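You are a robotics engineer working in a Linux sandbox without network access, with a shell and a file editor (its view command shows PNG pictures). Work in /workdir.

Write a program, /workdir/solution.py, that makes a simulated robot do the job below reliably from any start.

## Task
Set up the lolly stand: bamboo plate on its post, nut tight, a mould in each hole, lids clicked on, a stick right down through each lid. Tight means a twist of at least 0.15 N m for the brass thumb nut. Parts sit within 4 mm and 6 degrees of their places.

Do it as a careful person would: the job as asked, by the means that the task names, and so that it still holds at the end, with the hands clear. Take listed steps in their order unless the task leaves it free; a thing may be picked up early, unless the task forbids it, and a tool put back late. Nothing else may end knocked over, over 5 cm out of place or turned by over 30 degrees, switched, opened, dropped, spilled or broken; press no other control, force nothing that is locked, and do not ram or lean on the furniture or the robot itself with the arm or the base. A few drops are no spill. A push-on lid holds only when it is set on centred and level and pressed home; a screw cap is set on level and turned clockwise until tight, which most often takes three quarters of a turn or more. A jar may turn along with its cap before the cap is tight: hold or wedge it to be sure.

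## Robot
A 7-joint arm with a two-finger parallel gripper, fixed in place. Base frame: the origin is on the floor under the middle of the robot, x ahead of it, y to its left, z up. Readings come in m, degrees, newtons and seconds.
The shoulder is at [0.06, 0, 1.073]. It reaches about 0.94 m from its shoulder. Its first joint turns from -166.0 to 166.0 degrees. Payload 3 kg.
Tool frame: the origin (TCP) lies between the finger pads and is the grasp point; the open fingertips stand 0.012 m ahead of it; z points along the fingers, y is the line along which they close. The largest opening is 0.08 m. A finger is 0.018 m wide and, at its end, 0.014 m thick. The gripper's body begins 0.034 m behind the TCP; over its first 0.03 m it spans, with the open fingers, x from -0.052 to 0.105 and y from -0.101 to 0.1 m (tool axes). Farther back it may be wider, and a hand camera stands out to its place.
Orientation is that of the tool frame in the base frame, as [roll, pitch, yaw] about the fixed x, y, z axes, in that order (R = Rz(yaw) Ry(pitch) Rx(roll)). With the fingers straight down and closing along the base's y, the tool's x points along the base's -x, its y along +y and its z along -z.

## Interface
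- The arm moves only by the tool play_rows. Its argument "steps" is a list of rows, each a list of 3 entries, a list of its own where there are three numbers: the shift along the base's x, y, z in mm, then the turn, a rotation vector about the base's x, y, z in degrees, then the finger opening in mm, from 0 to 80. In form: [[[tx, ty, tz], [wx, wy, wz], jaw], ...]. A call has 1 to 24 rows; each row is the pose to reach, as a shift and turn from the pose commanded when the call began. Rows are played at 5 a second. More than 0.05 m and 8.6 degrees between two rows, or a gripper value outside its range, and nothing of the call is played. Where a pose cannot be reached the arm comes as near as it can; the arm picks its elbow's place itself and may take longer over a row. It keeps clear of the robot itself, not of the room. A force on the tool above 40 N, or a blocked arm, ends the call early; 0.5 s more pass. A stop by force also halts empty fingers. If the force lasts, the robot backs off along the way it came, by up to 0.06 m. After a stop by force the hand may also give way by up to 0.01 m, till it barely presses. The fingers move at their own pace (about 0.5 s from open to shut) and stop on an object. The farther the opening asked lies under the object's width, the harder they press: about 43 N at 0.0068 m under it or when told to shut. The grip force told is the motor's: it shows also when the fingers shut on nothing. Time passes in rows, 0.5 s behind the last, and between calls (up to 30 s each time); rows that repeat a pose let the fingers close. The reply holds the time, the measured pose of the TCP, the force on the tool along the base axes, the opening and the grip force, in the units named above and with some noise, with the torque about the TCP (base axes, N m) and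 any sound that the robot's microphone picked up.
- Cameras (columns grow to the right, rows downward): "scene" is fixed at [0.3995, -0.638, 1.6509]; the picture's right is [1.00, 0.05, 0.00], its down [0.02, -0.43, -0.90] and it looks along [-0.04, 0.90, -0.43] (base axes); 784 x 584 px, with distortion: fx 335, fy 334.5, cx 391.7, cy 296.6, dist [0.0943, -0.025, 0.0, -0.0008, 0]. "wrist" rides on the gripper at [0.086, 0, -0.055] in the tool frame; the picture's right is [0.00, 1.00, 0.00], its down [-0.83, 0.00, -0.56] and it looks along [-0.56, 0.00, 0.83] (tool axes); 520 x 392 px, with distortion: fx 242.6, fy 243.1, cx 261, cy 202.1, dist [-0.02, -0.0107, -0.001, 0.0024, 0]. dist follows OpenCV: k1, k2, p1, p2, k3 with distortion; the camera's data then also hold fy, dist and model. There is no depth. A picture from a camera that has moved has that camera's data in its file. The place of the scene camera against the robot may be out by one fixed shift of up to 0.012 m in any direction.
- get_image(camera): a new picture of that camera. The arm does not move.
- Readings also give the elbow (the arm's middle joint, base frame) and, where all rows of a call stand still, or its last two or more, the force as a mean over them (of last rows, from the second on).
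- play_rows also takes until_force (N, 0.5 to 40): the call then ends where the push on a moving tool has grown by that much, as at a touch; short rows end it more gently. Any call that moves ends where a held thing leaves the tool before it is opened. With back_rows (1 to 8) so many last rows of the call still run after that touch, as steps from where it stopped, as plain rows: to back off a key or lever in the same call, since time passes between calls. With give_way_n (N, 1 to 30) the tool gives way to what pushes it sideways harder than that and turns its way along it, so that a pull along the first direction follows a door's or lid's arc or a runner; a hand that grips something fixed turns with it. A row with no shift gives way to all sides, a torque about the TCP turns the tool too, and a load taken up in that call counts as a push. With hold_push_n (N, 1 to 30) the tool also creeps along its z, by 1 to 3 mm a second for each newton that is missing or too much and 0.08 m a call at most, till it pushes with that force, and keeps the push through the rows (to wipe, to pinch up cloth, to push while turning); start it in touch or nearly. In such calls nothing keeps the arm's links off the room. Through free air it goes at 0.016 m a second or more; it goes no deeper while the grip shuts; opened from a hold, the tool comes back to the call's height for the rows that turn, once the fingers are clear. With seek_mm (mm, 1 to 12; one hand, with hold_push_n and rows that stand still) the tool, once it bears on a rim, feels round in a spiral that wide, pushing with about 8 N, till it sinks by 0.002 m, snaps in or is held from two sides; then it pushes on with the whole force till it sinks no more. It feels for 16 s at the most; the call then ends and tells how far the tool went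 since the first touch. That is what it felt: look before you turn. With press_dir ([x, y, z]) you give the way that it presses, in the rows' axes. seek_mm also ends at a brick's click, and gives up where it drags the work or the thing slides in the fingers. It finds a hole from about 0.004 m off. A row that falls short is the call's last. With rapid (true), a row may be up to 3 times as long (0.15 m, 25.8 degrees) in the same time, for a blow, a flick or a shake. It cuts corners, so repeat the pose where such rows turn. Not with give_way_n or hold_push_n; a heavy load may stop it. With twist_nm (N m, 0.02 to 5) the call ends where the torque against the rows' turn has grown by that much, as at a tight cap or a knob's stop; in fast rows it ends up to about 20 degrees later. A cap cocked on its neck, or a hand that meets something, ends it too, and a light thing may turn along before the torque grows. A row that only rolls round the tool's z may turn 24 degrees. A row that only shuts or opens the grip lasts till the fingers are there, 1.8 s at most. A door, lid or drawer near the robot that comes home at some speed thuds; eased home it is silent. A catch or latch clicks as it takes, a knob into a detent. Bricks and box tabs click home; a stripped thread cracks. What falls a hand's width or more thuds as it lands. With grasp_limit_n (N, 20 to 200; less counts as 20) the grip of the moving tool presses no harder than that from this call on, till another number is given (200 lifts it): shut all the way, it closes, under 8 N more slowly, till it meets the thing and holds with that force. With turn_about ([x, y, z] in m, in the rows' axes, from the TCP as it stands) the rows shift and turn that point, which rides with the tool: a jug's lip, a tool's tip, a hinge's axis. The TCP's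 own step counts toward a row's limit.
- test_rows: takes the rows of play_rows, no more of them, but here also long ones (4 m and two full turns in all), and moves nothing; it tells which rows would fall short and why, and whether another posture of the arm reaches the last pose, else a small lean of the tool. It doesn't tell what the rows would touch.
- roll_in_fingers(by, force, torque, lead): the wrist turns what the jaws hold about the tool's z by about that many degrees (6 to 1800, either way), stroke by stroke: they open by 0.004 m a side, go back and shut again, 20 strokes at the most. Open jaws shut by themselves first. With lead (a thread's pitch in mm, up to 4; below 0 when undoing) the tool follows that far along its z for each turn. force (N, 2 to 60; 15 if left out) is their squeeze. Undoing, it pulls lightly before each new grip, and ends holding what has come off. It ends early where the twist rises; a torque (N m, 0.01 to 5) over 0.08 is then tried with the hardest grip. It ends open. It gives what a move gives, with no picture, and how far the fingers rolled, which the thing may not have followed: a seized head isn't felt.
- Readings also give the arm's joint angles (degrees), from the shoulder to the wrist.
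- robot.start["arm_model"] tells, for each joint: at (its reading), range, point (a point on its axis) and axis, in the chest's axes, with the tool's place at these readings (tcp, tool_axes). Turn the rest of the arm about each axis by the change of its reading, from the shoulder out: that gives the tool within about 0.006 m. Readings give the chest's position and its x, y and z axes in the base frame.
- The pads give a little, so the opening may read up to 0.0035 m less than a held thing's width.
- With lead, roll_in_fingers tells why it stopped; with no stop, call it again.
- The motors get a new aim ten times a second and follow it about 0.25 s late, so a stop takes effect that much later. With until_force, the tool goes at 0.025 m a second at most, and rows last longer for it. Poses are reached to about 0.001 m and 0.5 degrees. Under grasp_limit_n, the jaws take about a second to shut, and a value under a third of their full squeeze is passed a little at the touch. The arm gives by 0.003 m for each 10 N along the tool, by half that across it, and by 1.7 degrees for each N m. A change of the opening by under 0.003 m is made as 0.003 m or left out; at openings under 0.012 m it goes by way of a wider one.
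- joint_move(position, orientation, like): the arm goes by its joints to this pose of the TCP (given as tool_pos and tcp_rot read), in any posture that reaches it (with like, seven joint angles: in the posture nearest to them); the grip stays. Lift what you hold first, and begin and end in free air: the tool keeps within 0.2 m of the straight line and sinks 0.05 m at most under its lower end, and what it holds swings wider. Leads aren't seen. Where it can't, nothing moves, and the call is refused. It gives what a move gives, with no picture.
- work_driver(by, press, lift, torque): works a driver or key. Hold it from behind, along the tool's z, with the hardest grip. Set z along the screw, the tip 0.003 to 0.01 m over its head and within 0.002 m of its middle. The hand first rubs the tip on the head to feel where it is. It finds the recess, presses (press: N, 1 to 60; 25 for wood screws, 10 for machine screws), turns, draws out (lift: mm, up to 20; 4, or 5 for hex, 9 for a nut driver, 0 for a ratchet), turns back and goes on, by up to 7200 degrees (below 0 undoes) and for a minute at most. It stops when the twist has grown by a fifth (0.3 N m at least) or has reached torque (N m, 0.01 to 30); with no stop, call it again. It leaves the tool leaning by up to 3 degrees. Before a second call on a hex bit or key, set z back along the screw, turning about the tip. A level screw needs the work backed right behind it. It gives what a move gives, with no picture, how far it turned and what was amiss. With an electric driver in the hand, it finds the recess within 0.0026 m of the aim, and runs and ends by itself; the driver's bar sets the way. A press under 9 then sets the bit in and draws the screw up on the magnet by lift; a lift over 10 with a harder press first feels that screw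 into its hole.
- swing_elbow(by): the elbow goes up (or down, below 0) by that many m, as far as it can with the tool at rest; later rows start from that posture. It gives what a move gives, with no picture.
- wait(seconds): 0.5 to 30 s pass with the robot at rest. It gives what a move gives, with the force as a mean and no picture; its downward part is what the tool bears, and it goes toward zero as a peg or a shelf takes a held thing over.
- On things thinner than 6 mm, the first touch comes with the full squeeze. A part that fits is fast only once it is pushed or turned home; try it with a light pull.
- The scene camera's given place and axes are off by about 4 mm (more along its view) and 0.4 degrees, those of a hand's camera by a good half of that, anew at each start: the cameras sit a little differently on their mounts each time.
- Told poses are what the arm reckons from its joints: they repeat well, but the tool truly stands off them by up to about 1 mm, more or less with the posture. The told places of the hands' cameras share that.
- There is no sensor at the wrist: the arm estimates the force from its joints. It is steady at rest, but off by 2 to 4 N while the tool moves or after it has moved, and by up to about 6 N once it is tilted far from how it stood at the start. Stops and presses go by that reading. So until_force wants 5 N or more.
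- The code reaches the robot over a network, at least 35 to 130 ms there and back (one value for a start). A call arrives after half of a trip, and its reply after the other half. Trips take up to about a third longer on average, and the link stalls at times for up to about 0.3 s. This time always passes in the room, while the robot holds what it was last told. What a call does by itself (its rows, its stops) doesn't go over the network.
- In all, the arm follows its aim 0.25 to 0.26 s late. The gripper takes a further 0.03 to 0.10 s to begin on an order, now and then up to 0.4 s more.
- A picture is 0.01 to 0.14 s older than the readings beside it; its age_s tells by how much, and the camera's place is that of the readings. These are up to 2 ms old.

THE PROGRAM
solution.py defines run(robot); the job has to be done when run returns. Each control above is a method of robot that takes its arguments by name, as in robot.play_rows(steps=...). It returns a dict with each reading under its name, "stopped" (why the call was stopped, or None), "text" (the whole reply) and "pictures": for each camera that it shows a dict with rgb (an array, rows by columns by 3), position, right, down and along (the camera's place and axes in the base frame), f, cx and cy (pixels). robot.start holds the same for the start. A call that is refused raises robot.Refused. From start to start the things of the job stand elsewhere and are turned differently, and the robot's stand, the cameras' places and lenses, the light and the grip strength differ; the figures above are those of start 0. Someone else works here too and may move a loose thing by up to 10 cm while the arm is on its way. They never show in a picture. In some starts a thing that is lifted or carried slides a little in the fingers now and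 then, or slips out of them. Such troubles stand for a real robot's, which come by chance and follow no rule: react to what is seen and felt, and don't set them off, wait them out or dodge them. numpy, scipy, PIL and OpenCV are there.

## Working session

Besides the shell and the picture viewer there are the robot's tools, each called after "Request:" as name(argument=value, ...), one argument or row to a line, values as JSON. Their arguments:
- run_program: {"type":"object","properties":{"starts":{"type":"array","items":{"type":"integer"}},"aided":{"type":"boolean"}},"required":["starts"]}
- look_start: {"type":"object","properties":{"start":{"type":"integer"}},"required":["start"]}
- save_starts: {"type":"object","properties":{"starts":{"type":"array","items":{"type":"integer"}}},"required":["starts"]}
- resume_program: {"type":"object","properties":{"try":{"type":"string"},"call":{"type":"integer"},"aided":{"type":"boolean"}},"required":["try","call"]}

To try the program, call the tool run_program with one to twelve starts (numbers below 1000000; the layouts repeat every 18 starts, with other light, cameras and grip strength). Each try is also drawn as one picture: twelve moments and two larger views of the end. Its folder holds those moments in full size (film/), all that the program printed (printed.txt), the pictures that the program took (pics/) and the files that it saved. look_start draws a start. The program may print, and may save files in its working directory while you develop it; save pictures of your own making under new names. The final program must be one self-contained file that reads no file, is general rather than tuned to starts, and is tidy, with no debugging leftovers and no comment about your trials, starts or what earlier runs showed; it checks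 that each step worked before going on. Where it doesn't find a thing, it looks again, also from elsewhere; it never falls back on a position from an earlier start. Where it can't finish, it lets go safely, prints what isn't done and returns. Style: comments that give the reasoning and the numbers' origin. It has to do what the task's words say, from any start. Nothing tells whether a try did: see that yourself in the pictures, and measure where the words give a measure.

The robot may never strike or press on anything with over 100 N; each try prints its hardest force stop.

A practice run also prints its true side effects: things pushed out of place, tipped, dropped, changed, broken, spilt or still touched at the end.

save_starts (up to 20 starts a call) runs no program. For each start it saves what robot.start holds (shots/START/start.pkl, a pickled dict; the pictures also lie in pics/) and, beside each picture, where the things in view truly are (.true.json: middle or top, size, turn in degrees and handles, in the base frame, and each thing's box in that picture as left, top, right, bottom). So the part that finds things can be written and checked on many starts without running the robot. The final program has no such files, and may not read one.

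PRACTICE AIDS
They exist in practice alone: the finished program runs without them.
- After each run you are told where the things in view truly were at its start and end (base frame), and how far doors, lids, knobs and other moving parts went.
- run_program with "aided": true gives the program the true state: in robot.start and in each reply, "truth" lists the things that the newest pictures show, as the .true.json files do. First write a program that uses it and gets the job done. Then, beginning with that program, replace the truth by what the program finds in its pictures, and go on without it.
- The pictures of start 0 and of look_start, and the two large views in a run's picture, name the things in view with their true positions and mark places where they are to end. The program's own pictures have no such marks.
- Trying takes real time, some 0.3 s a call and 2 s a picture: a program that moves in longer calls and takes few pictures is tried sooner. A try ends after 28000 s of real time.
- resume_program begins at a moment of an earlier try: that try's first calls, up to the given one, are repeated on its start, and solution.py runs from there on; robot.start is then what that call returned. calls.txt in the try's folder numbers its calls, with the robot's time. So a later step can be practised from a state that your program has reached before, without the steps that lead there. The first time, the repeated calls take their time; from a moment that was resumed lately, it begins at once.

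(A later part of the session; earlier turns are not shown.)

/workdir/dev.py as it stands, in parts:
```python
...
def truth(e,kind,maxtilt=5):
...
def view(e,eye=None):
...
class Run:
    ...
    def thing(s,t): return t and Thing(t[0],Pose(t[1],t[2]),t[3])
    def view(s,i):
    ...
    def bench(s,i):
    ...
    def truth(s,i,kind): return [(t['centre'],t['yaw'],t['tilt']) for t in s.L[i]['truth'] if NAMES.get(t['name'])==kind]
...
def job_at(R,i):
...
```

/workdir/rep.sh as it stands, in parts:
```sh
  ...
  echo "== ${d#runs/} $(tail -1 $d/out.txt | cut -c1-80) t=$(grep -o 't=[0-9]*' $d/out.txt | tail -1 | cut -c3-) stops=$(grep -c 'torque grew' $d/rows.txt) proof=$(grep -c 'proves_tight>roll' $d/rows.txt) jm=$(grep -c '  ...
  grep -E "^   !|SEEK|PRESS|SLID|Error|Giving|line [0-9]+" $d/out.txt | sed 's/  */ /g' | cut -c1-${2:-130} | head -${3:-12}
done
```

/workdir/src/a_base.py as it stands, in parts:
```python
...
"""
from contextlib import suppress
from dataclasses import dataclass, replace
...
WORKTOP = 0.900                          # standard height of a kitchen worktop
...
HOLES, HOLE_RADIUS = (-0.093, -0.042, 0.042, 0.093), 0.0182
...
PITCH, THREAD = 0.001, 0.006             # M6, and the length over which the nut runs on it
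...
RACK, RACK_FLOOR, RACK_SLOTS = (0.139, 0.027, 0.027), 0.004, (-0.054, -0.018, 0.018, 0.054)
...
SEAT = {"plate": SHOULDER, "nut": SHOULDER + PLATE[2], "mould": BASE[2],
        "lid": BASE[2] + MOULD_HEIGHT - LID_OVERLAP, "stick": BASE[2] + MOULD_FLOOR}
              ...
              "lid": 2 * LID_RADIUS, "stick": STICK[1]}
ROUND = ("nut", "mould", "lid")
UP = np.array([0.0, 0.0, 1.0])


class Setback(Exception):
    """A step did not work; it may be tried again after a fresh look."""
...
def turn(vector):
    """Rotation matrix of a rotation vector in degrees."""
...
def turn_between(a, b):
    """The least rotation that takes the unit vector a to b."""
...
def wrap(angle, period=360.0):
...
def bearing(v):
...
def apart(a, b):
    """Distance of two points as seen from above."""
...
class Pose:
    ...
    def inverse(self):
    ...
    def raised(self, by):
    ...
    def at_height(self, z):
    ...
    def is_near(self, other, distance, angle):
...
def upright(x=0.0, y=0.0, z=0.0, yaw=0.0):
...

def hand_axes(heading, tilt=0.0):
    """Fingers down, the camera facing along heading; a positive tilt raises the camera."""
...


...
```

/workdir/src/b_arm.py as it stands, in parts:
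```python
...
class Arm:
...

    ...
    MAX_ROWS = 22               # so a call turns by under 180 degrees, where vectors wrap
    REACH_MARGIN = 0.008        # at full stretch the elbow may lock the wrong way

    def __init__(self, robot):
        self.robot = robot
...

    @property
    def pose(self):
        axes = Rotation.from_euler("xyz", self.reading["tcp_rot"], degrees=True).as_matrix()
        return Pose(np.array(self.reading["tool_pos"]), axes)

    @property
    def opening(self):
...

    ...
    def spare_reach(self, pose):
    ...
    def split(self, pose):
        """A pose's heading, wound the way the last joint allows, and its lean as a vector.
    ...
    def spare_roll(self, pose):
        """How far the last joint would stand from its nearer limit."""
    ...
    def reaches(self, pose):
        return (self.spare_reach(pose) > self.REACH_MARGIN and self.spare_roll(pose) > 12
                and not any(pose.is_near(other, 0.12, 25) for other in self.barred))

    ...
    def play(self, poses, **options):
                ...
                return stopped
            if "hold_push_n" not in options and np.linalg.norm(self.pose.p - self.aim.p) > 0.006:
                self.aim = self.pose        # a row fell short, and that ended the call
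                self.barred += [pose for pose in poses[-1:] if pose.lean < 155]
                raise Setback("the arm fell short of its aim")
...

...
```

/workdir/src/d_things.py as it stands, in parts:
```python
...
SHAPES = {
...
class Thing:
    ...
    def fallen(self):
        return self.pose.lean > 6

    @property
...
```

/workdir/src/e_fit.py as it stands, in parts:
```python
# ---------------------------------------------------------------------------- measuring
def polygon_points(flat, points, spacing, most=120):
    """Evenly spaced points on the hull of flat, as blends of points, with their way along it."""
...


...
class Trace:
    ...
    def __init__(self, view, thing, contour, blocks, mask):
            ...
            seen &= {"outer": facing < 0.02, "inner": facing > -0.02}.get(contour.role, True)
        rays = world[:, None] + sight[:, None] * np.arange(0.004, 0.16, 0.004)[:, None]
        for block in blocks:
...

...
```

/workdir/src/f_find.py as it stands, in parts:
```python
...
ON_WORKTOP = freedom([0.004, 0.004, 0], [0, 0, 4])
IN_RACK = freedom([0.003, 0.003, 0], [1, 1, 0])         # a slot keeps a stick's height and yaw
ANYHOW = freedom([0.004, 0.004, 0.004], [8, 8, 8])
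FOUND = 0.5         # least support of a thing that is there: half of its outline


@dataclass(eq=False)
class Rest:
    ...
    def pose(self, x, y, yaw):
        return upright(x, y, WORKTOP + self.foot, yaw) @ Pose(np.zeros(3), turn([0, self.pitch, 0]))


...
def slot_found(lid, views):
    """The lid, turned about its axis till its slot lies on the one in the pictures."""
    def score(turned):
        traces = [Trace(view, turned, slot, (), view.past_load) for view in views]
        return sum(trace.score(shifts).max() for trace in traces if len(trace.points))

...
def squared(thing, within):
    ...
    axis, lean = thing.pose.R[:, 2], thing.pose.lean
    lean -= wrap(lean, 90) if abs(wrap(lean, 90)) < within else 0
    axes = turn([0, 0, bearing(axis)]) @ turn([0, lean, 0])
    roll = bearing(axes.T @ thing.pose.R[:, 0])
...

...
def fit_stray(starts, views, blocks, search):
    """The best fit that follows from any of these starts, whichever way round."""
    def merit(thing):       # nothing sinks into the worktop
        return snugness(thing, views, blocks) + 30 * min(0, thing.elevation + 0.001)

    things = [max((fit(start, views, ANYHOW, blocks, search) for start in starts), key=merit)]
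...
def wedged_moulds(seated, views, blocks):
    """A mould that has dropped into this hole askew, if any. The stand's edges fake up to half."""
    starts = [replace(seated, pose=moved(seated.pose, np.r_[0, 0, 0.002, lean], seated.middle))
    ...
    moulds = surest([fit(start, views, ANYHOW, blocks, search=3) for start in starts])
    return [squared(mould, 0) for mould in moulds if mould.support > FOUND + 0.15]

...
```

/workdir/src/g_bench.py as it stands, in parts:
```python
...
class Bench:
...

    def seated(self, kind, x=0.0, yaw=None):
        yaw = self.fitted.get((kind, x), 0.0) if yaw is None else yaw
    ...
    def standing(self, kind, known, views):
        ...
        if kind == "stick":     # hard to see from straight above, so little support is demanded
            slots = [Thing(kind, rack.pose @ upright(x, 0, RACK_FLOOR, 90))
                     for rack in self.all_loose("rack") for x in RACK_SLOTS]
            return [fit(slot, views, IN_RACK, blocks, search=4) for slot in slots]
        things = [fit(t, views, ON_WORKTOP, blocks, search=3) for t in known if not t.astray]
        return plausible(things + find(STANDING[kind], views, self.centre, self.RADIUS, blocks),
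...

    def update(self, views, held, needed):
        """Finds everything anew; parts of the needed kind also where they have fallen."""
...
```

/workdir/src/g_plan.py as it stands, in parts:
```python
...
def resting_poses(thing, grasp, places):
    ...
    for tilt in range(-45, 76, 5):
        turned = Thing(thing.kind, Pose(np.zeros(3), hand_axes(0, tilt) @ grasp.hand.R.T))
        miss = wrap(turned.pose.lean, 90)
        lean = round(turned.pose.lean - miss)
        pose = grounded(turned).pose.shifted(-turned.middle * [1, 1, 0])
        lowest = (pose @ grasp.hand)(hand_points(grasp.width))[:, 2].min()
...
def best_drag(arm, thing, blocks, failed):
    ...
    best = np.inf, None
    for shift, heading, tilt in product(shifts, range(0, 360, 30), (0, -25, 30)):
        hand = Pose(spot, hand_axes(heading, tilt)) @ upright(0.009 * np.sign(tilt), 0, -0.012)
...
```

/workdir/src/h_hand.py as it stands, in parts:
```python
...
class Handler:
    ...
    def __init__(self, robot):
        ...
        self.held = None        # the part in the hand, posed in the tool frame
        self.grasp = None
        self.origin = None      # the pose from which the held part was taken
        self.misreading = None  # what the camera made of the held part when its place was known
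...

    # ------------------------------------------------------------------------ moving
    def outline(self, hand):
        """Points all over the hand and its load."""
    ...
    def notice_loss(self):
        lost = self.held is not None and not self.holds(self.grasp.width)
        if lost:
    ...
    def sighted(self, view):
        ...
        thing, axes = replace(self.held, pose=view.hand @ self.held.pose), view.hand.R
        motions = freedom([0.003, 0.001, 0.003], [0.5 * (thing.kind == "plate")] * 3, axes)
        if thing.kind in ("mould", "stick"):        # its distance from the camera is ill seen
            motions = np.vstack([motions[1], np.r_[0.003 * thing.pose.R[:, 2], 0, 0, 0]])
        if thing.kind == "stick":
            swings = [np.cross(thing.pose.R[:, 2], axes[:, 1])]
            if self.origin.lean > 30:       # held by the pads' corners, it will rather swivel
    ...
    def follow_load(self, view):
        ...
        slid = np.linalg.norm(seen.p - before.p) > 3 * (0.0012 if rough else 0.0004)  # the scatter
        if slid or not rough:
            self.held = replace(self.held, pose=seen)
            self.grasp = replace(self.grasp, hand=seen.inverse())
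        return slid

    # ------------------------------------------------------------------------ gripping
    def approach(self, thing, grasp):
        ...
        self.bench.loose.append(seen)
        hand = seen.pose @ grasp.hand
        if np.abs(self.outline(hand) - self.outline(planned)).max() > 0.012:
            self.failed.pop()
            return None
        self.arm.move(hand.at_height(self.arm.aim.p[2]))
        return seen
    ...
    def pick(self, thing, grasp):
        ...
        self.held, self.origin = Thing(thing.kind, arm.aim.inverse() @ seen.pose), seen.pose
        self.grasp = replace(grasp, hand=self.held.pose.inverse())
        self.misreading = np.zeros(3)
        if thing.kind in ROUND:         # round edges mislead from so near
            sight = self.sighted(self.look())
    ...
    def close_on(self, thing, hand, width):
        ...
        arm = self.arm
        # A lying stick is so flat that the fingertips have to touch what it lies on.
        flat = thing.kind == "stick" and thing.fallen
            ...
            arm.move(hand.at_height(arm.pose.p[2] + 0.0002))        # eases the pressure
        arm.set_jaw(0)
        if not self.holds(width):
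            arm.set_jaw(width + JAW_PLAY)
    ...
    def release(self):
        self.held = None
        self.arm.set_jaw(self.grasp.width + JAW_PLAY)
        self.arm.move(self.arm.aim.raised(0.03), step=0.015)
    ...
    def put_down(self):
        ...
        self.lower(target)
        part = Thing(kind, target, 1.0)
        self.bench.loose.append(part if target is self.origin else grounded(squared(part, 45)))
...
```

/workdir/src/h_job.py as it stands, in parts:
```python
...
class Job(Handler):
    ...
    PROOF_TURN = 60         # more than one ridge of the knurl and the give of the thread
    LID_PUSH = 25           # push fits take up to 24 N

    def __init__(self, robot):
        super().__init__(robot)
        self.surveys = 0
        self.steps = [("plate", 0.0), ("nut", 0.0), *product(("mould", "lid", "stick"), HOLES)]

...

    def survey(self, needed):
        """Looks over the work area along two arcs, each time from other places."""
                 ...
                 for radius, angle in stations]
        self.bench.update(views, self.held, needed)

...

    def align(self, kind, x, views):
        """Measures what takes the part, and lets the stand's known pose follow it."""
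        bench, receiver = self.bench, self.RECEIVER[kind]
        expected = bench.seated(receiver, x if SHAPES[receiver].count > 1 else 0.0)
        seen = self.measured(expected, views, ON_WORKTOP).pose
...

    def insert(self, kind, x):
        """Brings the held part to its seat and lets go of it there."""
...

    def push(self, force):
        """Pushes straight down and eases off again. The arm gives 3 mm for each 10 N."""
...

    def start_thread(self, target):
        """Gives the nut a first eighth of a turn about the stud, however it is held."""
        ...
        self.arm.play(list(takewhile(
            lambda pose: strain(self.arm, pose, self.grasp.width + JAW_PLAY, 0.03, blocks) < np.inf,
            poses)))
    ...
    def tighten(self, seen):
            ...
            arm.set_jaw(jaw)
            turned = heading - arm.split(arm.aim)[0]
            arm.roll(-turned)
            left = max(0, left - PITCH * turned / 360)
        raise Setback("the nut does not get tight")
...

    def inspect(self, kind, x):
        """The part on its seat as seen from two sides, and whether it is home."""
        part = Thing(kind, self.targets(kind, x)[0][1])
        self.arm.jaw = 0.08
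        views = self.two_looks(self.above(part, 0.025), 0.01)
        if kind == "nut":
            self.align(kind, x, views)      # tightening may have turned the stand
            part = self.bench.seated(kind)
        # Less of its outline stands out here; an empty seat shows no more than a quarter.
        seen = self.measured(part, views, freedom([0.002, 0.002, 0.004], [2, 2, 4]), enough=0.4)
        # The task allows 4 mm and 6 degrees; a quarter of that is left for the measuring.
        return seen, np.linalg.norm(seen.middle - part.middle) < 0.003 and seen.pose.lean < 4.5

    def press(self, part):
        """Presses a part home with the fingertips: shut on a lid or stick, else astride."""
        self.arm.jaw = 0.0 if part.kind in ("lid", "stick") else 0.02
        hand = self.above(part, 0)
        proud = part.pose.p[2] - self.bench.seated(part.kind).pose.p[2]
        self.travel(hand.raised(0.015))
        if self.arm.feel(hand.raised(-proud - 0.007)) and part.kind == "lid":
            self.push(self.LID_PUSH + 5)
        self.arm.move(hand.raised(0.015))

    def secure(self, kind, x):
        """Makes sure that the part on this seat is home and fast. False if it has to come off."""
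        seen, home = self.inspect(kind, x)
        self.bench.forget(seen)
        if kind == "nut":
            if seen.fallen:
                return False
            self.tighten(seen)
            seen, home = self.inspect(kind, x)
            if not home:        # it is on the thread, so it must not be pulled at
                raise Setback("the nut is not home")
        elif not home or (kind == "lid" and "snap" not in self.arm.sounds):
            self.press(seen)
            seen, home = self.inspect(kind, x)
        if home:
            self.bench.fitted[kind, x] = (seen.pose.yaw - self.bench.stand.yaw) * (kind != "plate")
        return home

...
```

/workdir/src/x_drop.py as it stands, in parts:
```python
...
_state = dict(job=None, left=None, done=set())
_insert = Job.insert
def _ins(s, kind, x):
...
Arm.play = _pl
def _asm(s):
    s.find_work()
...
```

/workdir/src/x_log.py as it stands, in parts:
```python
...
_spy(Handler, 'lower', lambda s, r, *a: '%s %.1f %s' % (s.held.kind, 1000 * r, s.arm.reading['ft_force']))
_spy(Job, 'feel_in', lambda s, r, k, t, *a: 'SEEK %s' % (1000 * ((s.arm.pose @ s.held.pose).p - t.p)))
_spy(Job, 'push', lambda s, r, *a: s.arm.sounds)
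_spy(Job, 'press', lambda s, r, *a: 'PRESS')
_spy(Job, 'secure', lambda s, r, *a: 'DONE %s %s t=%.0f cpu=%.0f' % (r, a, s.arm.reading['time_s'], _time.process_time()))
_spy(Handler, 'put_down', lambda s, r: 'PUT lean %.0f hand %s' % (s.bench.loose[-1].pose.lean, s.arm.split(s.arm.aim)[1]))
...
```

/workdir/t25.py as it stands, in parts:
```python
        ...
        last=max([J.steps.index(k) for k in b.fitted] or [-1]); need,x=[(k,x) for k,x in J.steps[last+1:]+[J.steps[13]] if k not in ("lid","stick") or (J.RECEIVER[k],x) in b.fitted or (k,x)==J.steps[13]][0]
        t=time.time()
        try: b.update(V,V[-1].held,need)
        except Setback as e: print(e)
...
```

```bash
cd /workdir && python - <<'E'
def sub(f,a,b):
    s=open('src/'+f).read(); assert s.count(a)==1,(f,a,s.count(a)); open('src/'+f,'w').write(s.replace(a,b))
def cut(f,a,b,new):
    s=open('src/'+f).read(); i=s.index(a); j=s.index(b,i); open('src/'+f,'w').write(s[:i]+new+s[j:])
sub('b_arm.py','''            if "hold_push_n" not in options and np.linalg.norm(self.pose.p - self.aim.p) > 0.006:
                self.aim = self.pose        # a row fell short, and that ended the call
''','''            if "out of reach" in self.reading["text"]:
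                self.aim = self.pose
''')
sub('b_arm.py','''        return (self.spare_reach(pose) > self.REACH_MARGIN and self.spare_roll(pose) > 12
''','''        return (self.REACH_MARGIN < self.spare_reach(pose) < self.stretch - self.FOLDED
                and self.spare_roll(pose) > 12
''')
sub('b_arm.py','''lock the wrong way
''','''lock the wrong way
    FOLDED = 0.23               # the elbow's stop keeps the wrist nearly this far from the shoulder
''')
sub('f_find.py','''    lean -= wrap(lean, 90) if abs(wrap(lean, 90)) < within else 0
''','''    if abs(wrap(lean, 90)) < within:
        lean = 90 * round(lean / 90)
''')
sub('f_find.py','''    def merit(thing):       # nothing sinks into the worktop
        return snugness(thing, views, blocks) + 30 * min(0, thing.elevation + 0.001)
''','''    def merit(thing):       # most things rest on the worktop, and none sinks into it
        return (snugness(thing, views, blocks) + 0.08 * np.isclose(thing.elevation, 0)
                + 30 * min(0, thing.elevation + 0.001))
''')
sub('e_fit.py','np.arange(0.004, 0.16, 0.004)','np.arange(0, 0.16, 0.004)')
sub('e_fit.py','most=120','most=200')
cut('h_hand.py','        motions = freedom([0.003, 0.001, 0.003], [0.5','        if thing.kind == "stick":\n            swings','''        motions = freedom([0.003, 0.001, 0.003], [0.5] * 3, axes)
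        if thing.kind != "plate":       # a small part's distance from the camera is ill seen
            motions = np.vstack([motions[1], np.r_[0.003 * thing.pose.R[:, 2], 0, 0, 0]])
''')
cut('h_hand.py','        if slid or not rough:','    # ------------------------------------------------------------------------ gripping','''        if slid or not rough:
            self.held = replace(self.held, pose=seen)
        return slid

''')
sub('h_hand.py','''        self.grasp = None
''','''        self.width = None       # across which it is gripped
''')
sub('h_hand.py','''    # ------------------------------------------------------------------------ moving
''','''    @property
    def grasp(self):
        return Grasp(self.held.pose.inverse(), self.width)

    # ------------------------------------------------------------------------ moving
''')
sub('h_hand.py','not self.holds(self.grasp.width)','not self.holds(self.width)')
sub('h_hand.py','self.arm.set_jaw(self.grasp.width + JAW_PLAY)','self.arm.set_jaw(self.width + JAW_PLAY)')
sub('h_hand.py','''        self.grasp = replace(grasp, hand=self.held.pose.inverse())
        self.misreading = np.zeros(3)
''','''        self.width, self.misreading = grasp.width, np.zeros(3)
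''')
cut('h_hand.py','''        hand = seen.pose @ grasp.hand
        if np.abs''','        self.arm.move(hand.at_height','''        if thing.kind in ROUND and unsure:      # its spin is arbitrary, so the planned one is kept
            spin = turn_between(thing.pose.R[:, 2], seen.pose.R[:, 2])
            seen = replace(seen, pose=Pose(seen.pose.p, spin @ thing.pose.R))
        hand = over_worktop(seen.pose @ grasp.hand, self.arm.jaw)
        if not hand.is_near(planned, 0.015, 12) or np.isinf(
                strain(self.arm, hand, self.arm.jaw, 0.0, self.bench.blocks(but=seen))):
            self.failed.pop()
            return None
''')
sub('h_job.py','strain(self.arm, pose, self.grasp.width + JAW_PLAY','strain(self.arm, pose, self.width + JAW_PLAY')
cut('h_job.py','    def insert(self, kind, x):','    def push(self','''    def easiest_target(self, x):
        """The pose in which the held part is best brought to its seat."""
        kind = self.held.kind
        target = best_target(self.arm, self.grasp, self.targets(kind, x), DEPTH[kind] + self.GAP,
                             self.bench.blocks(), self.arm.aim)[1]
        if target is None:
            self.put_down()
            raise Setback("the seat cannot be reached with this grip")
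        return target

    def entry(self, target):
        """The hand's pose with the held part over its target, just outside of what takes it."""
        level = WORKTOP + SEAT[self.held.kind] + DEPTH[self.held.kind] + self.GAP
        return target.at_height(level) @ self.grasp.hand

    def enter(self, target):
        """Lines the held part up and lowers it. Returns how far over the target it bears."""
        arm = self.arm
        for _ in range(3):
            over = self.entry(target)
            arm.move(over.raised(max(0.001, arm.aim.p[2] - over.p[2])))
            if arm.feel(over, force=8, step=0.005) and arm.pose.p[2] > over.p[2] + 0.005:
                arm.move(arm.aim.raised(0.02))
                self.put_down()
                raise Setback("something is in the way over the seat")
            if not self.follow_load(self.look()):
                break
        return self.lower(target)

    def tap_in(self, target):
        """Finds the slot with a stick by tapping, since rubbing would swivel it in the fingers."""
        for offset in ([0, 0], [0, 0], [0, 0.003], [0, -0.003], [0.003, 0], [-0.003, 0],
                       [0, 0.006], [0, -0.006]):
            self.enter(target @ upright(*offset))
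            depth = self.entry(target).p[2] - self.GAP - self.arm.pose.p[2]
            if depth > 0.02:        # well past the lid's boss
                return
            self.arm.move(self.arm.aim.raised(self.GAP + max(0, depth)))
            if abs(depth) < 0.005:      # a touch on the boss tells how far the stick stands out
                self.held = replace(self.held, pose=self.held.pose @ upright(z=depth))
        raise Setback("the stick does not find the slot")

    def insert(self, kind, x):
        """Brings the held part to its seat and lets go of it there."""
        arm = self.arm
        views = self.two_looks(self.entry(self.easiest_target(x)), 0.035)
        self.follow_load(views[-1])
        self.align(kind, x, views)
        target, arm.sounds = self.easiest_target(x), ""
        if kind == "stick":
            self.tap_in(target)
        elif self.enter(target) > 0.004 + THREAD * (kind == "nut"):     # it has met a rim
            arm.play([arm.aim] * 3, hold_push_n=8, seek_mm=4, press_dir=[0, 0, -1])
            arm.aim = arm.pose
        with suppress(Setback):     # from here on the part may be fast, so it has to be let go
            if kind == "nut":
                self.start_thread(target)
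            elif kind == "lid":
                self.push(self.LID_PUSH)
        self.release()
        if target.p[2] > WORKTOP + SEAT[kind] + 0.001:
            self.press(Thing(kind, target))

''')
sub('h_job.py','''    LID_PUSH = 25           # push fits take up to 24 N
''','''    LID_PUSH = 25           # push fits take up to 24 N
    GAP = 0.006             # a part is lined up this far over what takes it
''')
cut('h_job.py','        # The task allows 4 mm','    def press(','''        # The task allows 4 mm and 6 degrees; a quarter of that is left for the measuring.
        # Sideways the seat itself holds a part that has sunk so far.
        return seen, abs(seen.middle[2] - part.middle[2]) < 0.003 and seen.pose.lean < 4.5

''')
sub('h_job.py','''        if home:
            self.bench.fitted''','''        if home and kind == "plate":        # feeling for the post may have shifted the stand
            self.bench.stand = upright(*seen.pose.p[:2], WORKTOP, seen.pose.yaw)
        if home:
            self.bench.fitted''')
sub('h_job.py','(seen.pose.yaw - self.bench.stand.yaw) * (kind != "plate")','seen.pose.yaw - self.bench.stand.yaw')
sub('x_log.py','''_spy(Job, 'feel_in', lambda s, r, k, t, *a: 'SEEK %s' % (1000 * ((s.arm.pose @ s.held.pose).p - t.p)))
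''','')
E
cat > ed.py <<'E'
def sub(f,a,b):
    s=open('src/'+f).read(); assert s.count(a)==1,(f,a,s.count(a)); open('src/'+f,'w').write(s.replace(a,b))
def cut(f,a,b,new):
    s=open('src/'+f).read(); i=s.index(a); j=s.index(b,i) if b else len(s); open('src/'+f,'w').write(s[:i]+new+s[j:])
E
cat > t28.py <<'E'
from dev import *
j=job_at(Run('017_12'),92); h=Pose(np.array([0.1762,0.313,1.0429]),Rotation.from_euler('xyz',[-166.7,34.8,-66.5],degrees=True).as_matrix()); print(j.arm.stretch-j.arm.spare_reach(h))
for d in ('017_1','017_9','017_12','017_5'):
    R=Run(d); S=[i for i,e in enumerate(R.L) if e['tag'].endswith('survey')]
    for k in list(range(0,len(S),8))[-1:0:-4]:
        I=S[k:k+8]; V=[R.view(i) for i in I]; b=R.bench(I[0]); 
        if len(I)<8: continue
        b.locate_stand(V); o=[]
        p=b.seated('plate'); P=fit(p,V,ON_WORKTOP,b.blocks(but=p),4); dp=(1000*(P.middle-p.middle)[:2],wrap(P.pose.yaw-p.pose.yaw)); b.stand=P.pose.at_height(WORKTOP)
        for x in HOLES:
            kind='lid' if ('lid',x) in b.fitted else 'mould'
            if (kind,x) in b.fitted:
                t=b.seated(kind,x); f=fit(t,V,ANYHOW,b.blocks(but=t),10); top=UP*t.shape.height
                y=min([y for i in I for y in R.truth(i,kind)],key=lambda y:np.linalg.norm(y[0]-t.middle))
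                o.append('%s %.2f d%.1f z%.1f l%.0f t%d'%(kind[0],f.support,1000*apart(f.pose(top),t.pose(top)),1000*(f.middle-t.middle)[2],f.pose.lean,y[2]))
        print(d,I[0],'%.2f'%P.support,dp[0],'%.1f'%dp[1],' | '.join(o))
E
python t28.py
```

```text
0.1727568286147907
017_1 320 0.98 [-0.07  0.26] 0.2 l 0.13 d1.7 z10.9 l9 t51 | m 0.37 d2.2 z-7.7 l11 t0
017_1 261 0.98 [-0.36  0.39] 0.1 l 0.94 d10.5 z1.3 l12 t11 | m 0.44 d5.5 z-12.4 l11 t11
017_1 201 0.98 [0.03 0.22] 0.1 m 0.87 d0.5 z-0.6 l5 t0 | m 0.86 d1.0 z-1.1 l4 t0
017_1 161 0.99 [-0.32  0.41] 0.2 m 0.89 d0.4 z-0.7 l2 t0 | m 0.84 d1.0 z-0.1 l2 t0
017_1 113 0.98 [-0.25  0.51] 0.1 m 0.88 d0.4 z-0.7 l1 t0
017_1 16 0.00 [1.84 1.68] 0.3 
017_9 334 0.96 [-0.55  0.18] -0.0 l 0.94 d0.7 z0.0 l0 t0 | l 0.94 d1.1 z-0.0 l1 t0 | l 0.95 d1.1 z0.2 l0 t0
017_9 276 0.97 [-0.22  0.12] 0.1 l 0.96 d0.7 z-0.1 l0 t0 | l 0.96 d1.2 z0.2 l1 t0 | l 0.95 d1.0 z0.3 l1 t0
017_9 205 0.97 [-0.07  0.  ] 0.0 l 0.95 d0.9 z-0.0 l1 t0 | l 0.96 d1.1 z0.0 l1 t0 | m 0.82 d0.8 z-0.5 l2 t0
017_9 137 0.97 [-0.48 -0.03] -0.0 m 0.86 d0.9 z-0.4 l3 t0 | m 0.81 d0.7 z-0.6 l2 t0 | m 0.84 d0.5 z-0.6 l2 t0
017_9 87 0.99 [-0.35  0.19] 0.1 m 0.80 d0.9 z-0.8 l1 t0
017_12 428 0.90 [ 0.17 -0.21] 1.0 m 0.45 d2.3 z-17.4 l8 t13 | m 0.37 d3.5 z4.4 l0 t13 | l 0.95 d1.2 z-0.2 l0 t0 | l 0.96 d1.5 z-0.1 l1 t0
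017_12 352 0.63 [-4.64  3.74] 1.1 m 0.29 d4.8 z-10.7 l7 t0 | m 0.55 d6.4 z7.2 l5 t0 | m 0.53 d0.4 z4.5 l5 t0 | m 0.73 d4.6 z-0.6 l0 t12
017_12 301 0.80 [-0.23 -0.13] 1.1 m 0.53 d3.0 z-15.1 l9 t0 | m 0.42 d2.5 z9.4 l2 t0 | m 0.82 d1.5 z-0.4 l1 t0 | m 0.86 d8.8 z1.9 l11 t12
017_12 239 0.88 [ 0.   -0.06] 1.4 m 0.86 d0.7 z-0.7 l1 t0 | m 0.82 d0.5 z-1.1 l1 t0 | m 0.83 d0.5 z-0.6 l1 t0 | m 0.87 d0.7 z-0.6 l1 t0
017_12 158 0.95 [ 0.12 -0.14] 1.3 m 0.88 d0.9 z-0.5 l0 t0
017_12 71 0.97 [-0.01  0.03] 1.1 
017_5 325 0.00 [-0.03  0.11] -0.8 m 0.05 d8.6 z-0.3 l7 t51 | m 0.05 d9.4 z-0.3 l7 t51 | m 0.00 d2.6 z-0.1 l1 t51
017_5 270 0.95 [-0.37 -0.58] -0.2 m 0.24 d3.0 z-13.2 l8 t0 | m 0.82 d0.8 z-0.3 l7 t0 | m 0.79 d0.5 z-0.6 l5 t0
017_5 216 0.93 [-0.37 -0.53] -0.3 m 0.20 d1.3 z-9.8 l4 t0 | m 0.64 d1.3 z-0.4 l4 t0 | m 0.76 d0.4 z-1.5 l5 t0
017_5 166 0.88 [-0.66 -0.35] -0.3 m 0.82 d0.3 z0.1 l2 t0 | m 0.80 d1.1 z0.7 l3 t0 | m 0.79 d0.5 z0.9 l2 t0
017_5 82 0.98 [-0.63  0.08] -0.2 
```

```bash
cd /workdir && python - <<'E'
from ed import *
sub('b_arm.py','FOLDED = 0.23','FOLDED = 0.19')
sub('a_base.py','''ROUND = ("nut", "mould", "lid")
''','''ROUND = ("nut", "mould", "lid")
STEPS = [("plate", 0.0), ("nut", 0.0), *product(("mould", "lid", "stick"), HOLES)]
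''')
sub('a_base.py','from contextlib import suppress','from collections import Counter\nfrom contextlib import suppress')
sub('d_things.py','''        return self.pose.lean > 6
''','''        return self.pose.lean > (12 if self.kind == "stick" else 6)     # sticks loll in the rack
''')
sub('f_find.py','IN_RACK = freedom([0.003, 0.003, 0], [1, 1, 0]) ','IN_RACK = freedom([0.003, 0.003, 0], [2, 2, 0]) ')
sub('f_find.py','''half of its outline
''','''half of its outline
SURE = 0.65         # the same on the stand, whose many edges can fake up to half of an outline
''')
sub('f_find.py','''askew, if any. The stand's edges fake up to half."""''','''askew, if there is one."""''')
sub('f_find.py','mould.support > FOUND + 0.15','mould.support > SURE')
sub('g_bench.py','''    def seated(self''','''    @property
    def missing(self):
        return [step for step in STEPS if step not in self.fitted]

    def seated(self''')
cut('g_bench.py','            slots = [Thing(kind, rack','        things = [fit(t, views, ON_WORKTOP, blocks, search=3)','''            return [fit(Thing(kind, rack.pose @ upright(x, 0, RACK_FLOOR, 90) @ turned([lean, 0, 0])),
                        views, IN_RACK, blocks, search=4)
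                    for rack, x, lean in product(self.all_loose("rack"), RACK_SLOTS, (0, -6, 6))]
''')
sub('a_base.py','''def hand_axes(''','''def turned(vector):
    return Pose(np.zeros(3), turn(vector))


def hand_axes(''')
sub('f_find.py','@ Pose(np.zeros(3), turn([0, self.pitch, 0]))','@ turned([0, self.pitch, 0])')
s=open('src/f_find.py').read().replace('def score(turned):','def score(thing):').replace('Trace(view, turned, slot','Trace(view, thing, slot'); open('src/f_find.py','w').write(s)
s=open('src/g_plan.py').read().replace('turned = Thing','part = Thing').replace('turned.','part.').replace('grounded(turned)','grounded(part)'); open('src/g_plan.py','w').write(s)
s=open('src/h_job.py').read().replace('turned = heading','angle = heading').replace('arm.roll(-turned)','arm.roll(-angle)').replace('PITCH * turned','PITCH * angle'); open('src/h_job.py','w').write(s)
cut('g_bench.py','    def update(',None,'''    def review(self, views):
        """Strikes off the fitted moulds and lids that have been knocked askew since."""
        plate = self.seated("plate")
        plate = fit(plate, views, ON_WORKTOP, self.blocks(but=plate), search=4)
        if ("plate", 0.0) not in self.fitted or plate.support < SURE:
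            return
        self.stand = plate.pose.at_height(WORKTOP)      # the plate has some play on the post
        for x in HOLES:
            for kind in [kind for kind in ("lid", "mould") if (kind, x) in self.fitted][:1]:
                part = self.seated(kind, x)
                seen = fit(part, views, ANYHOW, self.blocks(but=part))
                # A lid is 0.05 over the plate, so this is 4 of the 6 degrees that are allowed.
                if seen.support > SURE and apart(seen.top, part.top) > 0.0035:
                    del self.fitted[kind, x]

    def update(self, views, held):
        """Finds everything anew; parts of the kind that is needed next also where they fell."""
        self.locate_stand(views)
        before, self.loose = self.loose, []
        self.review(views)
        needed = [kind for kind, _ in self.missing[:1] if self.first_views]
        used = [kind for kind, _ in self.fitted] + ([held.kind] if held else [])
        for kind in ("plate", "rack", "lid", "nut", "mould", "stick", "glass"):
            wanted = SHAPES[kind].count - used.count(kind)
            if wanted:
                known = [thing for thing in before if thing.kind == kind]
                things = surest(self.standing(kind, known, views), wanted)
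                if kind in needed:
                    things = surest(things + self.strays(kind, known, views), wanted + 2)
                self.loose += things
        self.first_views = self.first_views or views
''')
sub('d_things.py','''    @property
    def body(self):''','''    @property
    def top(self):
        return self.pose(UP * self.shape.height)

    @property
    def body(self):''')
cut('h_hand.py','        # A lying stick is so flat','        arm.set_jaw(0)\n        if not self.holds(width)','''        flat = thing.kind == "stick" and thing.pose.lean > 60
        touched = arm.feel(hand.raised(0.002 * flat), force=8, step=0.005)
        if touched and arm.pose.p[2] > max(hand.p[2] + 0.003, flat * (thing.middle[2] + 0.016)):
            raise Setback(f"the hand met something on its way to the {thing.kind}")
        if flat:        # a lying stick is so thin that the fingertips have to touch what it lies on
            if not touched:
                arm.feel(hand.raised(-0.006), step=0.0015)
            arm.move(hand.at_height(arm.pose.p[2] + 0.0002))        # eases the pressure
''')
cut('h_job.py','''        self.steps = [("plate"''','''
    # ----''','''        self.begun = set()      # the steps for which a part has been fetched
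        self.clicked = set()    # the places whose lid was heard to click
''')
sub('h_job.py','def survey(self, needed):','def survey(self):')
sub('h_job.py','self.bench.update(views, self.held, needed)','self.bench.update(views, self.held)')
cut('h_job.py','    def insert(self, kind, x):','        if kind == "stick":\n            self.tap_in','''    def bring(self, kind, x):
        """Carries the held part to its seat, and measures both from close by."""
        views = self.two_looks(self.entry(self.easiest_target(x)), 0.035)
        self.follow_load(views[-1])
        self.align(self.RECEIVER[kind], x, views)

    def insert(self, kind, x):
        """Sets the held part on its seat and lets go of it."""
        arm, target = self.arm, self.easiest_target(x)
''')
sub('h_job.py','''    def align(self, kind, x, views):
        """Measures what takes the part, and lets the stand's known pose follow it."""
        bench, receiver = self.bench, self.RECEIVER[kind]
''','''    def align(self, receiver, x, views):
        """Measures what takes a part, and lets the stand's known pose follow it."""
        bench = self.bench
''')
sub('h_job.py','self.push(self.LID_PUSH)','self.push_lid(x, self.LID_PUSH)')
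sub('h_job.py','self.press(Thing(kind, target))','self.press(Thing(kind, target), x)')
cut('h_job.py','    def push(self','    def start_thread','''    def push_lid(self, x, force):
        """Pushes straight down, eases off and listens. The arm gives 3 mm for each 10 N."""
        arm, rest = self.arm, self.arm.aim
        arm.feel(rest.raised(-0.0006 * force), force, step=0.002)
        arm.play(arm.between(arm.aim, rest, 0.01))
        if "snap" in arm.sounds:
            self.clicked.add(x)

''')
cut('h_job.py','    def inspect(self',None,'''    def inspect(self, kind, x):
        """The part on its seat as seen from two sides, and whether it is home."""
        part = Thing(kind, self.targets(kind, x)[0][1])
        self.arm.jaw = 0.08
        views = self.two_looks(self.above(part, 0.025), 0.01)
        # Less of its outline stands out here; an empty seat shows no more than a quarter.
        seen = self.measured(part, views, freedom([0.002, 0.002, 0.004], [2, 2, 4]), enough=0.4)
        self.bench.forget(seen)
        if kind in ("plate", "nut") or apart(seen.middle, part.middle) > 0.003:
            with suppress(Setback):     # pushing or twisting may have shifted the whole stand
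                self.align("lid" if kind == "stick" else "plate", x, views)
        # The task allows 4 mm and 6 degrees; a quarter of that is left for the measuring.
        miss = np.linalg.norm(seen.middle - self.bench.seated(kind, x).middle)
        return seen, miss < 0.003 and seen.pose.lean < 4.5

    def press(self, part, x):
        """Presses a part home with the fingertips: shut on a lid or stick, else astride."""
        self.arm.jaw = 0.0 if part.kind in ("lid", "stick") else 0.02
        hand, proud = self.above(part, 0), part.pose.p[2] - WORKTOP - SEAT[part.kind]
        self.travel(hand.raised(0.015))
        if self.arm.feel(hand.raised(-proud - 0.007)) and part.kind == "lid":
            self.push_lid(x, self.LID_PUSH + 5)
        self.arm.move(hand.raised(0.015))

    def reseat(self, part, x):
        """Lifts a part that sits askew a little, and sets it on again."""
        seats = self.targets(part.kind, x)
        if part.kind == "lid":      # its mould may come along, so it is not turned
            seats = [(0, self.bench.seated("lid", x, part.pose.yaw - self.bench.stand.yaw).pose)]
        grasp = best_grasp(self.arm, part, lambda *_: seats, DEPTH[part.kind] + self.GAP,
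                           self.bench.blocks(but=part), self.failed)[1]
        if grasp and self.pick(part, grasp):
            self.insert(part.kind, x, seats[0][1] if part.kind == "lid" else None)

    def secure(self, kind, x):
        """Makes sure that the part on this seat is home and fast."""
        seen, home = self.inspect(kind, x)
        if kind == "nut":
            if seen.fallen:
                self.reseat(seen, x)
                seen, home = self.inspect(kind, x)
            self.tighten(seen)
            seen, home = self.inspect(kind, x)
        else:
            covered = kind == "lid" and ("stick", x) in self.bench.fitted
            if not covered and not (home and (kind != "lid" or x in self.clicked)):
                self.press(seen, x)
                seen, home = self.inspect(kind, x)
            if not home:
                self.reseat(seen, x)
                seen, home = self.inspect(kind, x)
        if not home:
            raise Setback(f"the {kind} does not go home")
        self.bench.fitted[kind, x] = (seen.pose.yaw - self.bench.stand.yaw) * (kind != "plate")

    def sits(self, kind, x):
        """Whether a part is on this seat already: one that slipped may have fallen into place."""
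        with suppress(Setback):
            return (kind, x) in self.begun and bool(self.inspect(kind, x))
        return False

    def mount(self, kind, x):
        self.arm.sounds = ""
        if self.held and (self.held.kind != kind or (kind, x) != self.purpose):
            self.put_down()
        if self.held or not self.sits(kind, x):
            if not self.held:
                self.fetch(kind, x)
            self.begun.add((kind, x))
            self.bring(kind, x)
            self.insert(kind, x)
        self.secure(kind, x)

    # ------------------------------------------------------------------------ the whole
    def assemble(self):
        """Each round begins with a survey; the last one is the check that all still holds."""
        self.find_work()
        rounds = Counter()
        while rounds[len(self.bench.missing)] < self.ATTEMPTS:
            rounds[len(self.bench.missing)] += 1
            try:
                self.survey()
                if not self.bench.missing:
                    return
                for kind, x in self.bench.missing:
                    self.mount(kind, x)
            except (Setback, self.robot.Refused) as setback:
                print(f"Setback: {setback}")
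        raise Setback("the same step has failed too often")

    def withdraw(self):
        """Sets down what is still in the hand and takes the hand clear."""
        self.notice_loss()
        if self.held:
            with suppress(Setback, self.robot.Refused):
                self.put_down()
        if self.held and not self.notice_loss():        # else on whatever is right below
            self.arm.feel(self.arm.aim.at_height(WORKTOP), step=0.005)
            self.release()
        self.rise(0.25)


def run(robot):
    job = Job(robot)
    for stage in (job.assemble, job.withdraw):
        try:
            stage()
        except (Setback, robot.Refused) as setback:
            print(f"Giving up: {setback}")
    missing = ", ".join(kind for kind, _ in job.bench.missing)
    print(f"Not done: {missing}" if missing else "The lolly stand is set up.")
''')
E
grep -n "def insert" -A24 src/h_job.py
```

```text
184:    def insert(self, kind, x):
185-        """Sets the held part on its seat and lets go of it."""
186-        arm, target = self.arm, self.easiest_target(x)
187-        if kind == "stick":
188-            self.tap_in(target)
189-        elif self.enter(target) > 0.004 + THREAD * (kind == "nut"):     # it has met a rim
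190-            arm.play([arm.aim] * 3, hold_push_n=8, seek_mm=4, press_dir=[0, 0, -1])
191-            arm.aim = arm.pose
192-        with suppress(Setback):     # from here on the part may be fast, so it has to be let go
193-            if kind == "nut":
194-                self.start_thread(target)
195-            elif kind == "lid":
196-                self.push_lid(x, self.LID_PUSH)
197-        self.release()
198-        if target.p[2] > WORKTOP + SEAT[kind] + 0.001:
199-            self.press(Thing(kind, target), x)
200-
201-    def push_lid(self, x, force):
202-        """Pushes straight down, eases off and listens. The arm gives 3 mm for each 10 N."""
203-        arm, rest = self.arm, self.arm.aim
204-        arm.feel(rest.raised(-0.0006 * force), force, step=0.002)
205-        arm.play(arm.between(arm.aim, rest, 0.01))
206-        if "snap" in arm.sounds:
207-            self.clicked.add(x)
208-
```

```bash
cd /workdir && python - <<'E'
from ed import *
sub('h_job.py','''        if part.kind == "lid":      # its mould may come along, so it is not turned
            seats = [(0, self.bench.seated("lid", x, part.pose.yaw - self.bench.stand.yaw).pose)]
''','')
sub('h_job.py','self.insert(part.kind, x, seats[0][1] if part.kind == "lid" else None)','self.insert(part.kind, x)')
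sub('h_job.py','if self.held and (self.held.kind != kind or (kind, x) != self.purpose):','if self.held and self.held.kind != kind:')
sub('h_job.py','''and whether it is home."""
        part =''','''and whether it is home."""
        def home():     # the task allows 4 mm and 6 degrees; a quarter is left for the measuring
            miss = np.linalg.norm(seen.middle - self.bench.seated(kind, x).middle)
            return miss < 0.003 and seen.pose.lean < 4.5

        part =''')
cut('h_job.py','        if kind in ("plate", "nut") or apart(','    def press(','''        if kind in ("plate", "nut") or not home():
            with suppress(Setback):     # pushing or twisting may have shifted the whole stand
                self.align("lid" if kind == "stick" else "plate", x, views)
        return seen, home()

''')
cut('x_drop.py','_insert = Job.insert','_play =','''_insert = Job.bring
def _ins(s, kind, x):
    _state['job'] = s
    if kind in _KINDS and (kind, x) not in _state['done']:
        _state['done'].add((kind, x)); _state['left'] = int(_rng.integers(1, 24)) if _rng.random() < dict(nut=.5, mould=.3, lid=.5, stick=.7)[kind] else None
    try: return _insert(s, kind, x)
    finally: _state['left'] = None
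Job.bring = _ins
''')
cut('x_drop.py','def _asm',None,'Job.ATTEMPTS = 6\n')
sub('x_log.py',"_spy(Job, 'push',","_spy(Job, 'reseat', lambda s, r, *a: 'RESEAT')\n_spy(Job, 'push_lid',")
sub('x_log.py',"'DONE %s %s t=%.0f cpu=%.0f' % (r, a,","'DONE True %s t=%.0f cpu=%.0f' % (a,")
E
sed -i 's/"^   !|SEEK|PRESS|SLID/"^   !|RESEAT|PRESS|SLID/; s/ jm=/ seek=$(grep -c seek_mm $d\/rows.txt) jm=/' rep.sh
python - <<'E'
s=open('/workdir/t25.py').read()
a=s.index("        nxt="); b=s.index("        t=time.time()\n        try: b.update")
s=s[:a]+s[b:]
s=s.replace("b.update(V,V[-1].held,need)","b.update(V,V[-1].held)").replace("        o=[]\n","        o=[]; need,x=(b.missing or [('stick',0.093)])[0]\n")
open('/workdir/t25.py','w').write(s)
E
FROM=0 STEP=5 OMP_NUM_THREADS=1 python t25.py 017_1 ; python build.py log; python - <<'E'
import ast,builtins,sys
src=open('/workdir/solution.py').read(); t=ast.parse(src)
d={n.id for n in ast.walk(t) if isinstance(n,ast.Name) and isinstance(n.ctx,ast.Store)}|{n.name for n in ast.walk(t) if isinstance(n,(ast.FunctionDef,ast.ClassDef,ast.ExceptHandler))}|{a.arg for a in ast.walk(t) if isinstance(a,ast.arg)}|{(a.asname or a.name) for a in ast.walk(t) if isinstance(a,ast.alias)}|set(dir(builtins))
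print({n.id for n in ast.walk(t) if isinstance(n,ast.Name)}-d)
E
```

```text
017_1 6 plate 10+0s prllllnmmmmssssgggg  -> pla0 direct
017_1 113 mould 17+1s rllllmmssssgggg mouF90@0 0.68 e1 t90 -> mou0 direct
017_1 171 mould 17+0s rllllmssssgggg mouF90@0 0.64 e1 t90 -> NONE
017_1 235 mould 22+0s rlllmssssgggg mouF90@0 0.65 e0 t90 -> NONE
017_1 299 mould 19+0s rlllmssssggg mouF90@0 0.74 e1 t90|sti 0.40 e14 t8|sti 0.22 e28 -> NONE
set()
```

```bash
cd /workdir && python - <<'E'
from ed import *
cut('g_bench.py','            return [fit(Thing(kind, rack.pose','        things = [fit(t, views, ON_WORKTOP, blocks, search=3)','''            slots = [rack.pose @ upright(x, 0, RACK_FLOOR, 90)
                     for rack in self.all_loose("rack") for x in RACK_SLOTS]
            return [surest([fit(Thing(kind, slot @ turned([lean, 0, 0])), views, IN_RACK, blocks,
                                search=4) for lean in (0, -6, 6)])[0] for slot in slots]
''')
sub('g_plan.py','product(shifts, range(0, 360, 30), (0, -25, 30))','product(shifts, range(0, 360, 20), (0, -20, 25, -35, 45))')
E
cat > t28.py <<'E'
from dev import *
R=Run('017_1'); J=job_at(R,179); th=J.bench.all_loose('mould')[0]; B=J.bench.blocks(but=th); print(th.middle,bearing(th.pose.R[:,2]),[(g.middle,round(g.support,2)) for g in J.bench.all_loose('glass')])
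c,g=best_drag(J.arm,th,B,[]); print(c,g and (g.drag,J.arm.split(th.pose@g.hand)))
E
python t28.py; FROM=15 STEP=5 OMP_NUM_THREADS=1 python t25.py 017_1 ; python build.py log
```

```text
[0.43 0.74 0.92] 29.447899292692426 [(array([0.45, 0.67, 0.95]), np.float64(0.84)), (array([0.14, 0.91, 0.95]), np.float64(0.64)), (array([0.34, 0.19, 0.95]), np.float64(0.58)), (array([0.23, 0.97, 0.95]), np.float64(0.54))]
inf None
017_1 235 mould 21+0s rlllmssssgggg mouF90@0 0.65 e0 t90 -> NONE
017_1 299 mould 19+0s rlllmssssggg mouF90@0 0.74 e1 t90|sti 0.40 e14 t8|sti 0.22 e28 -> NONE
```

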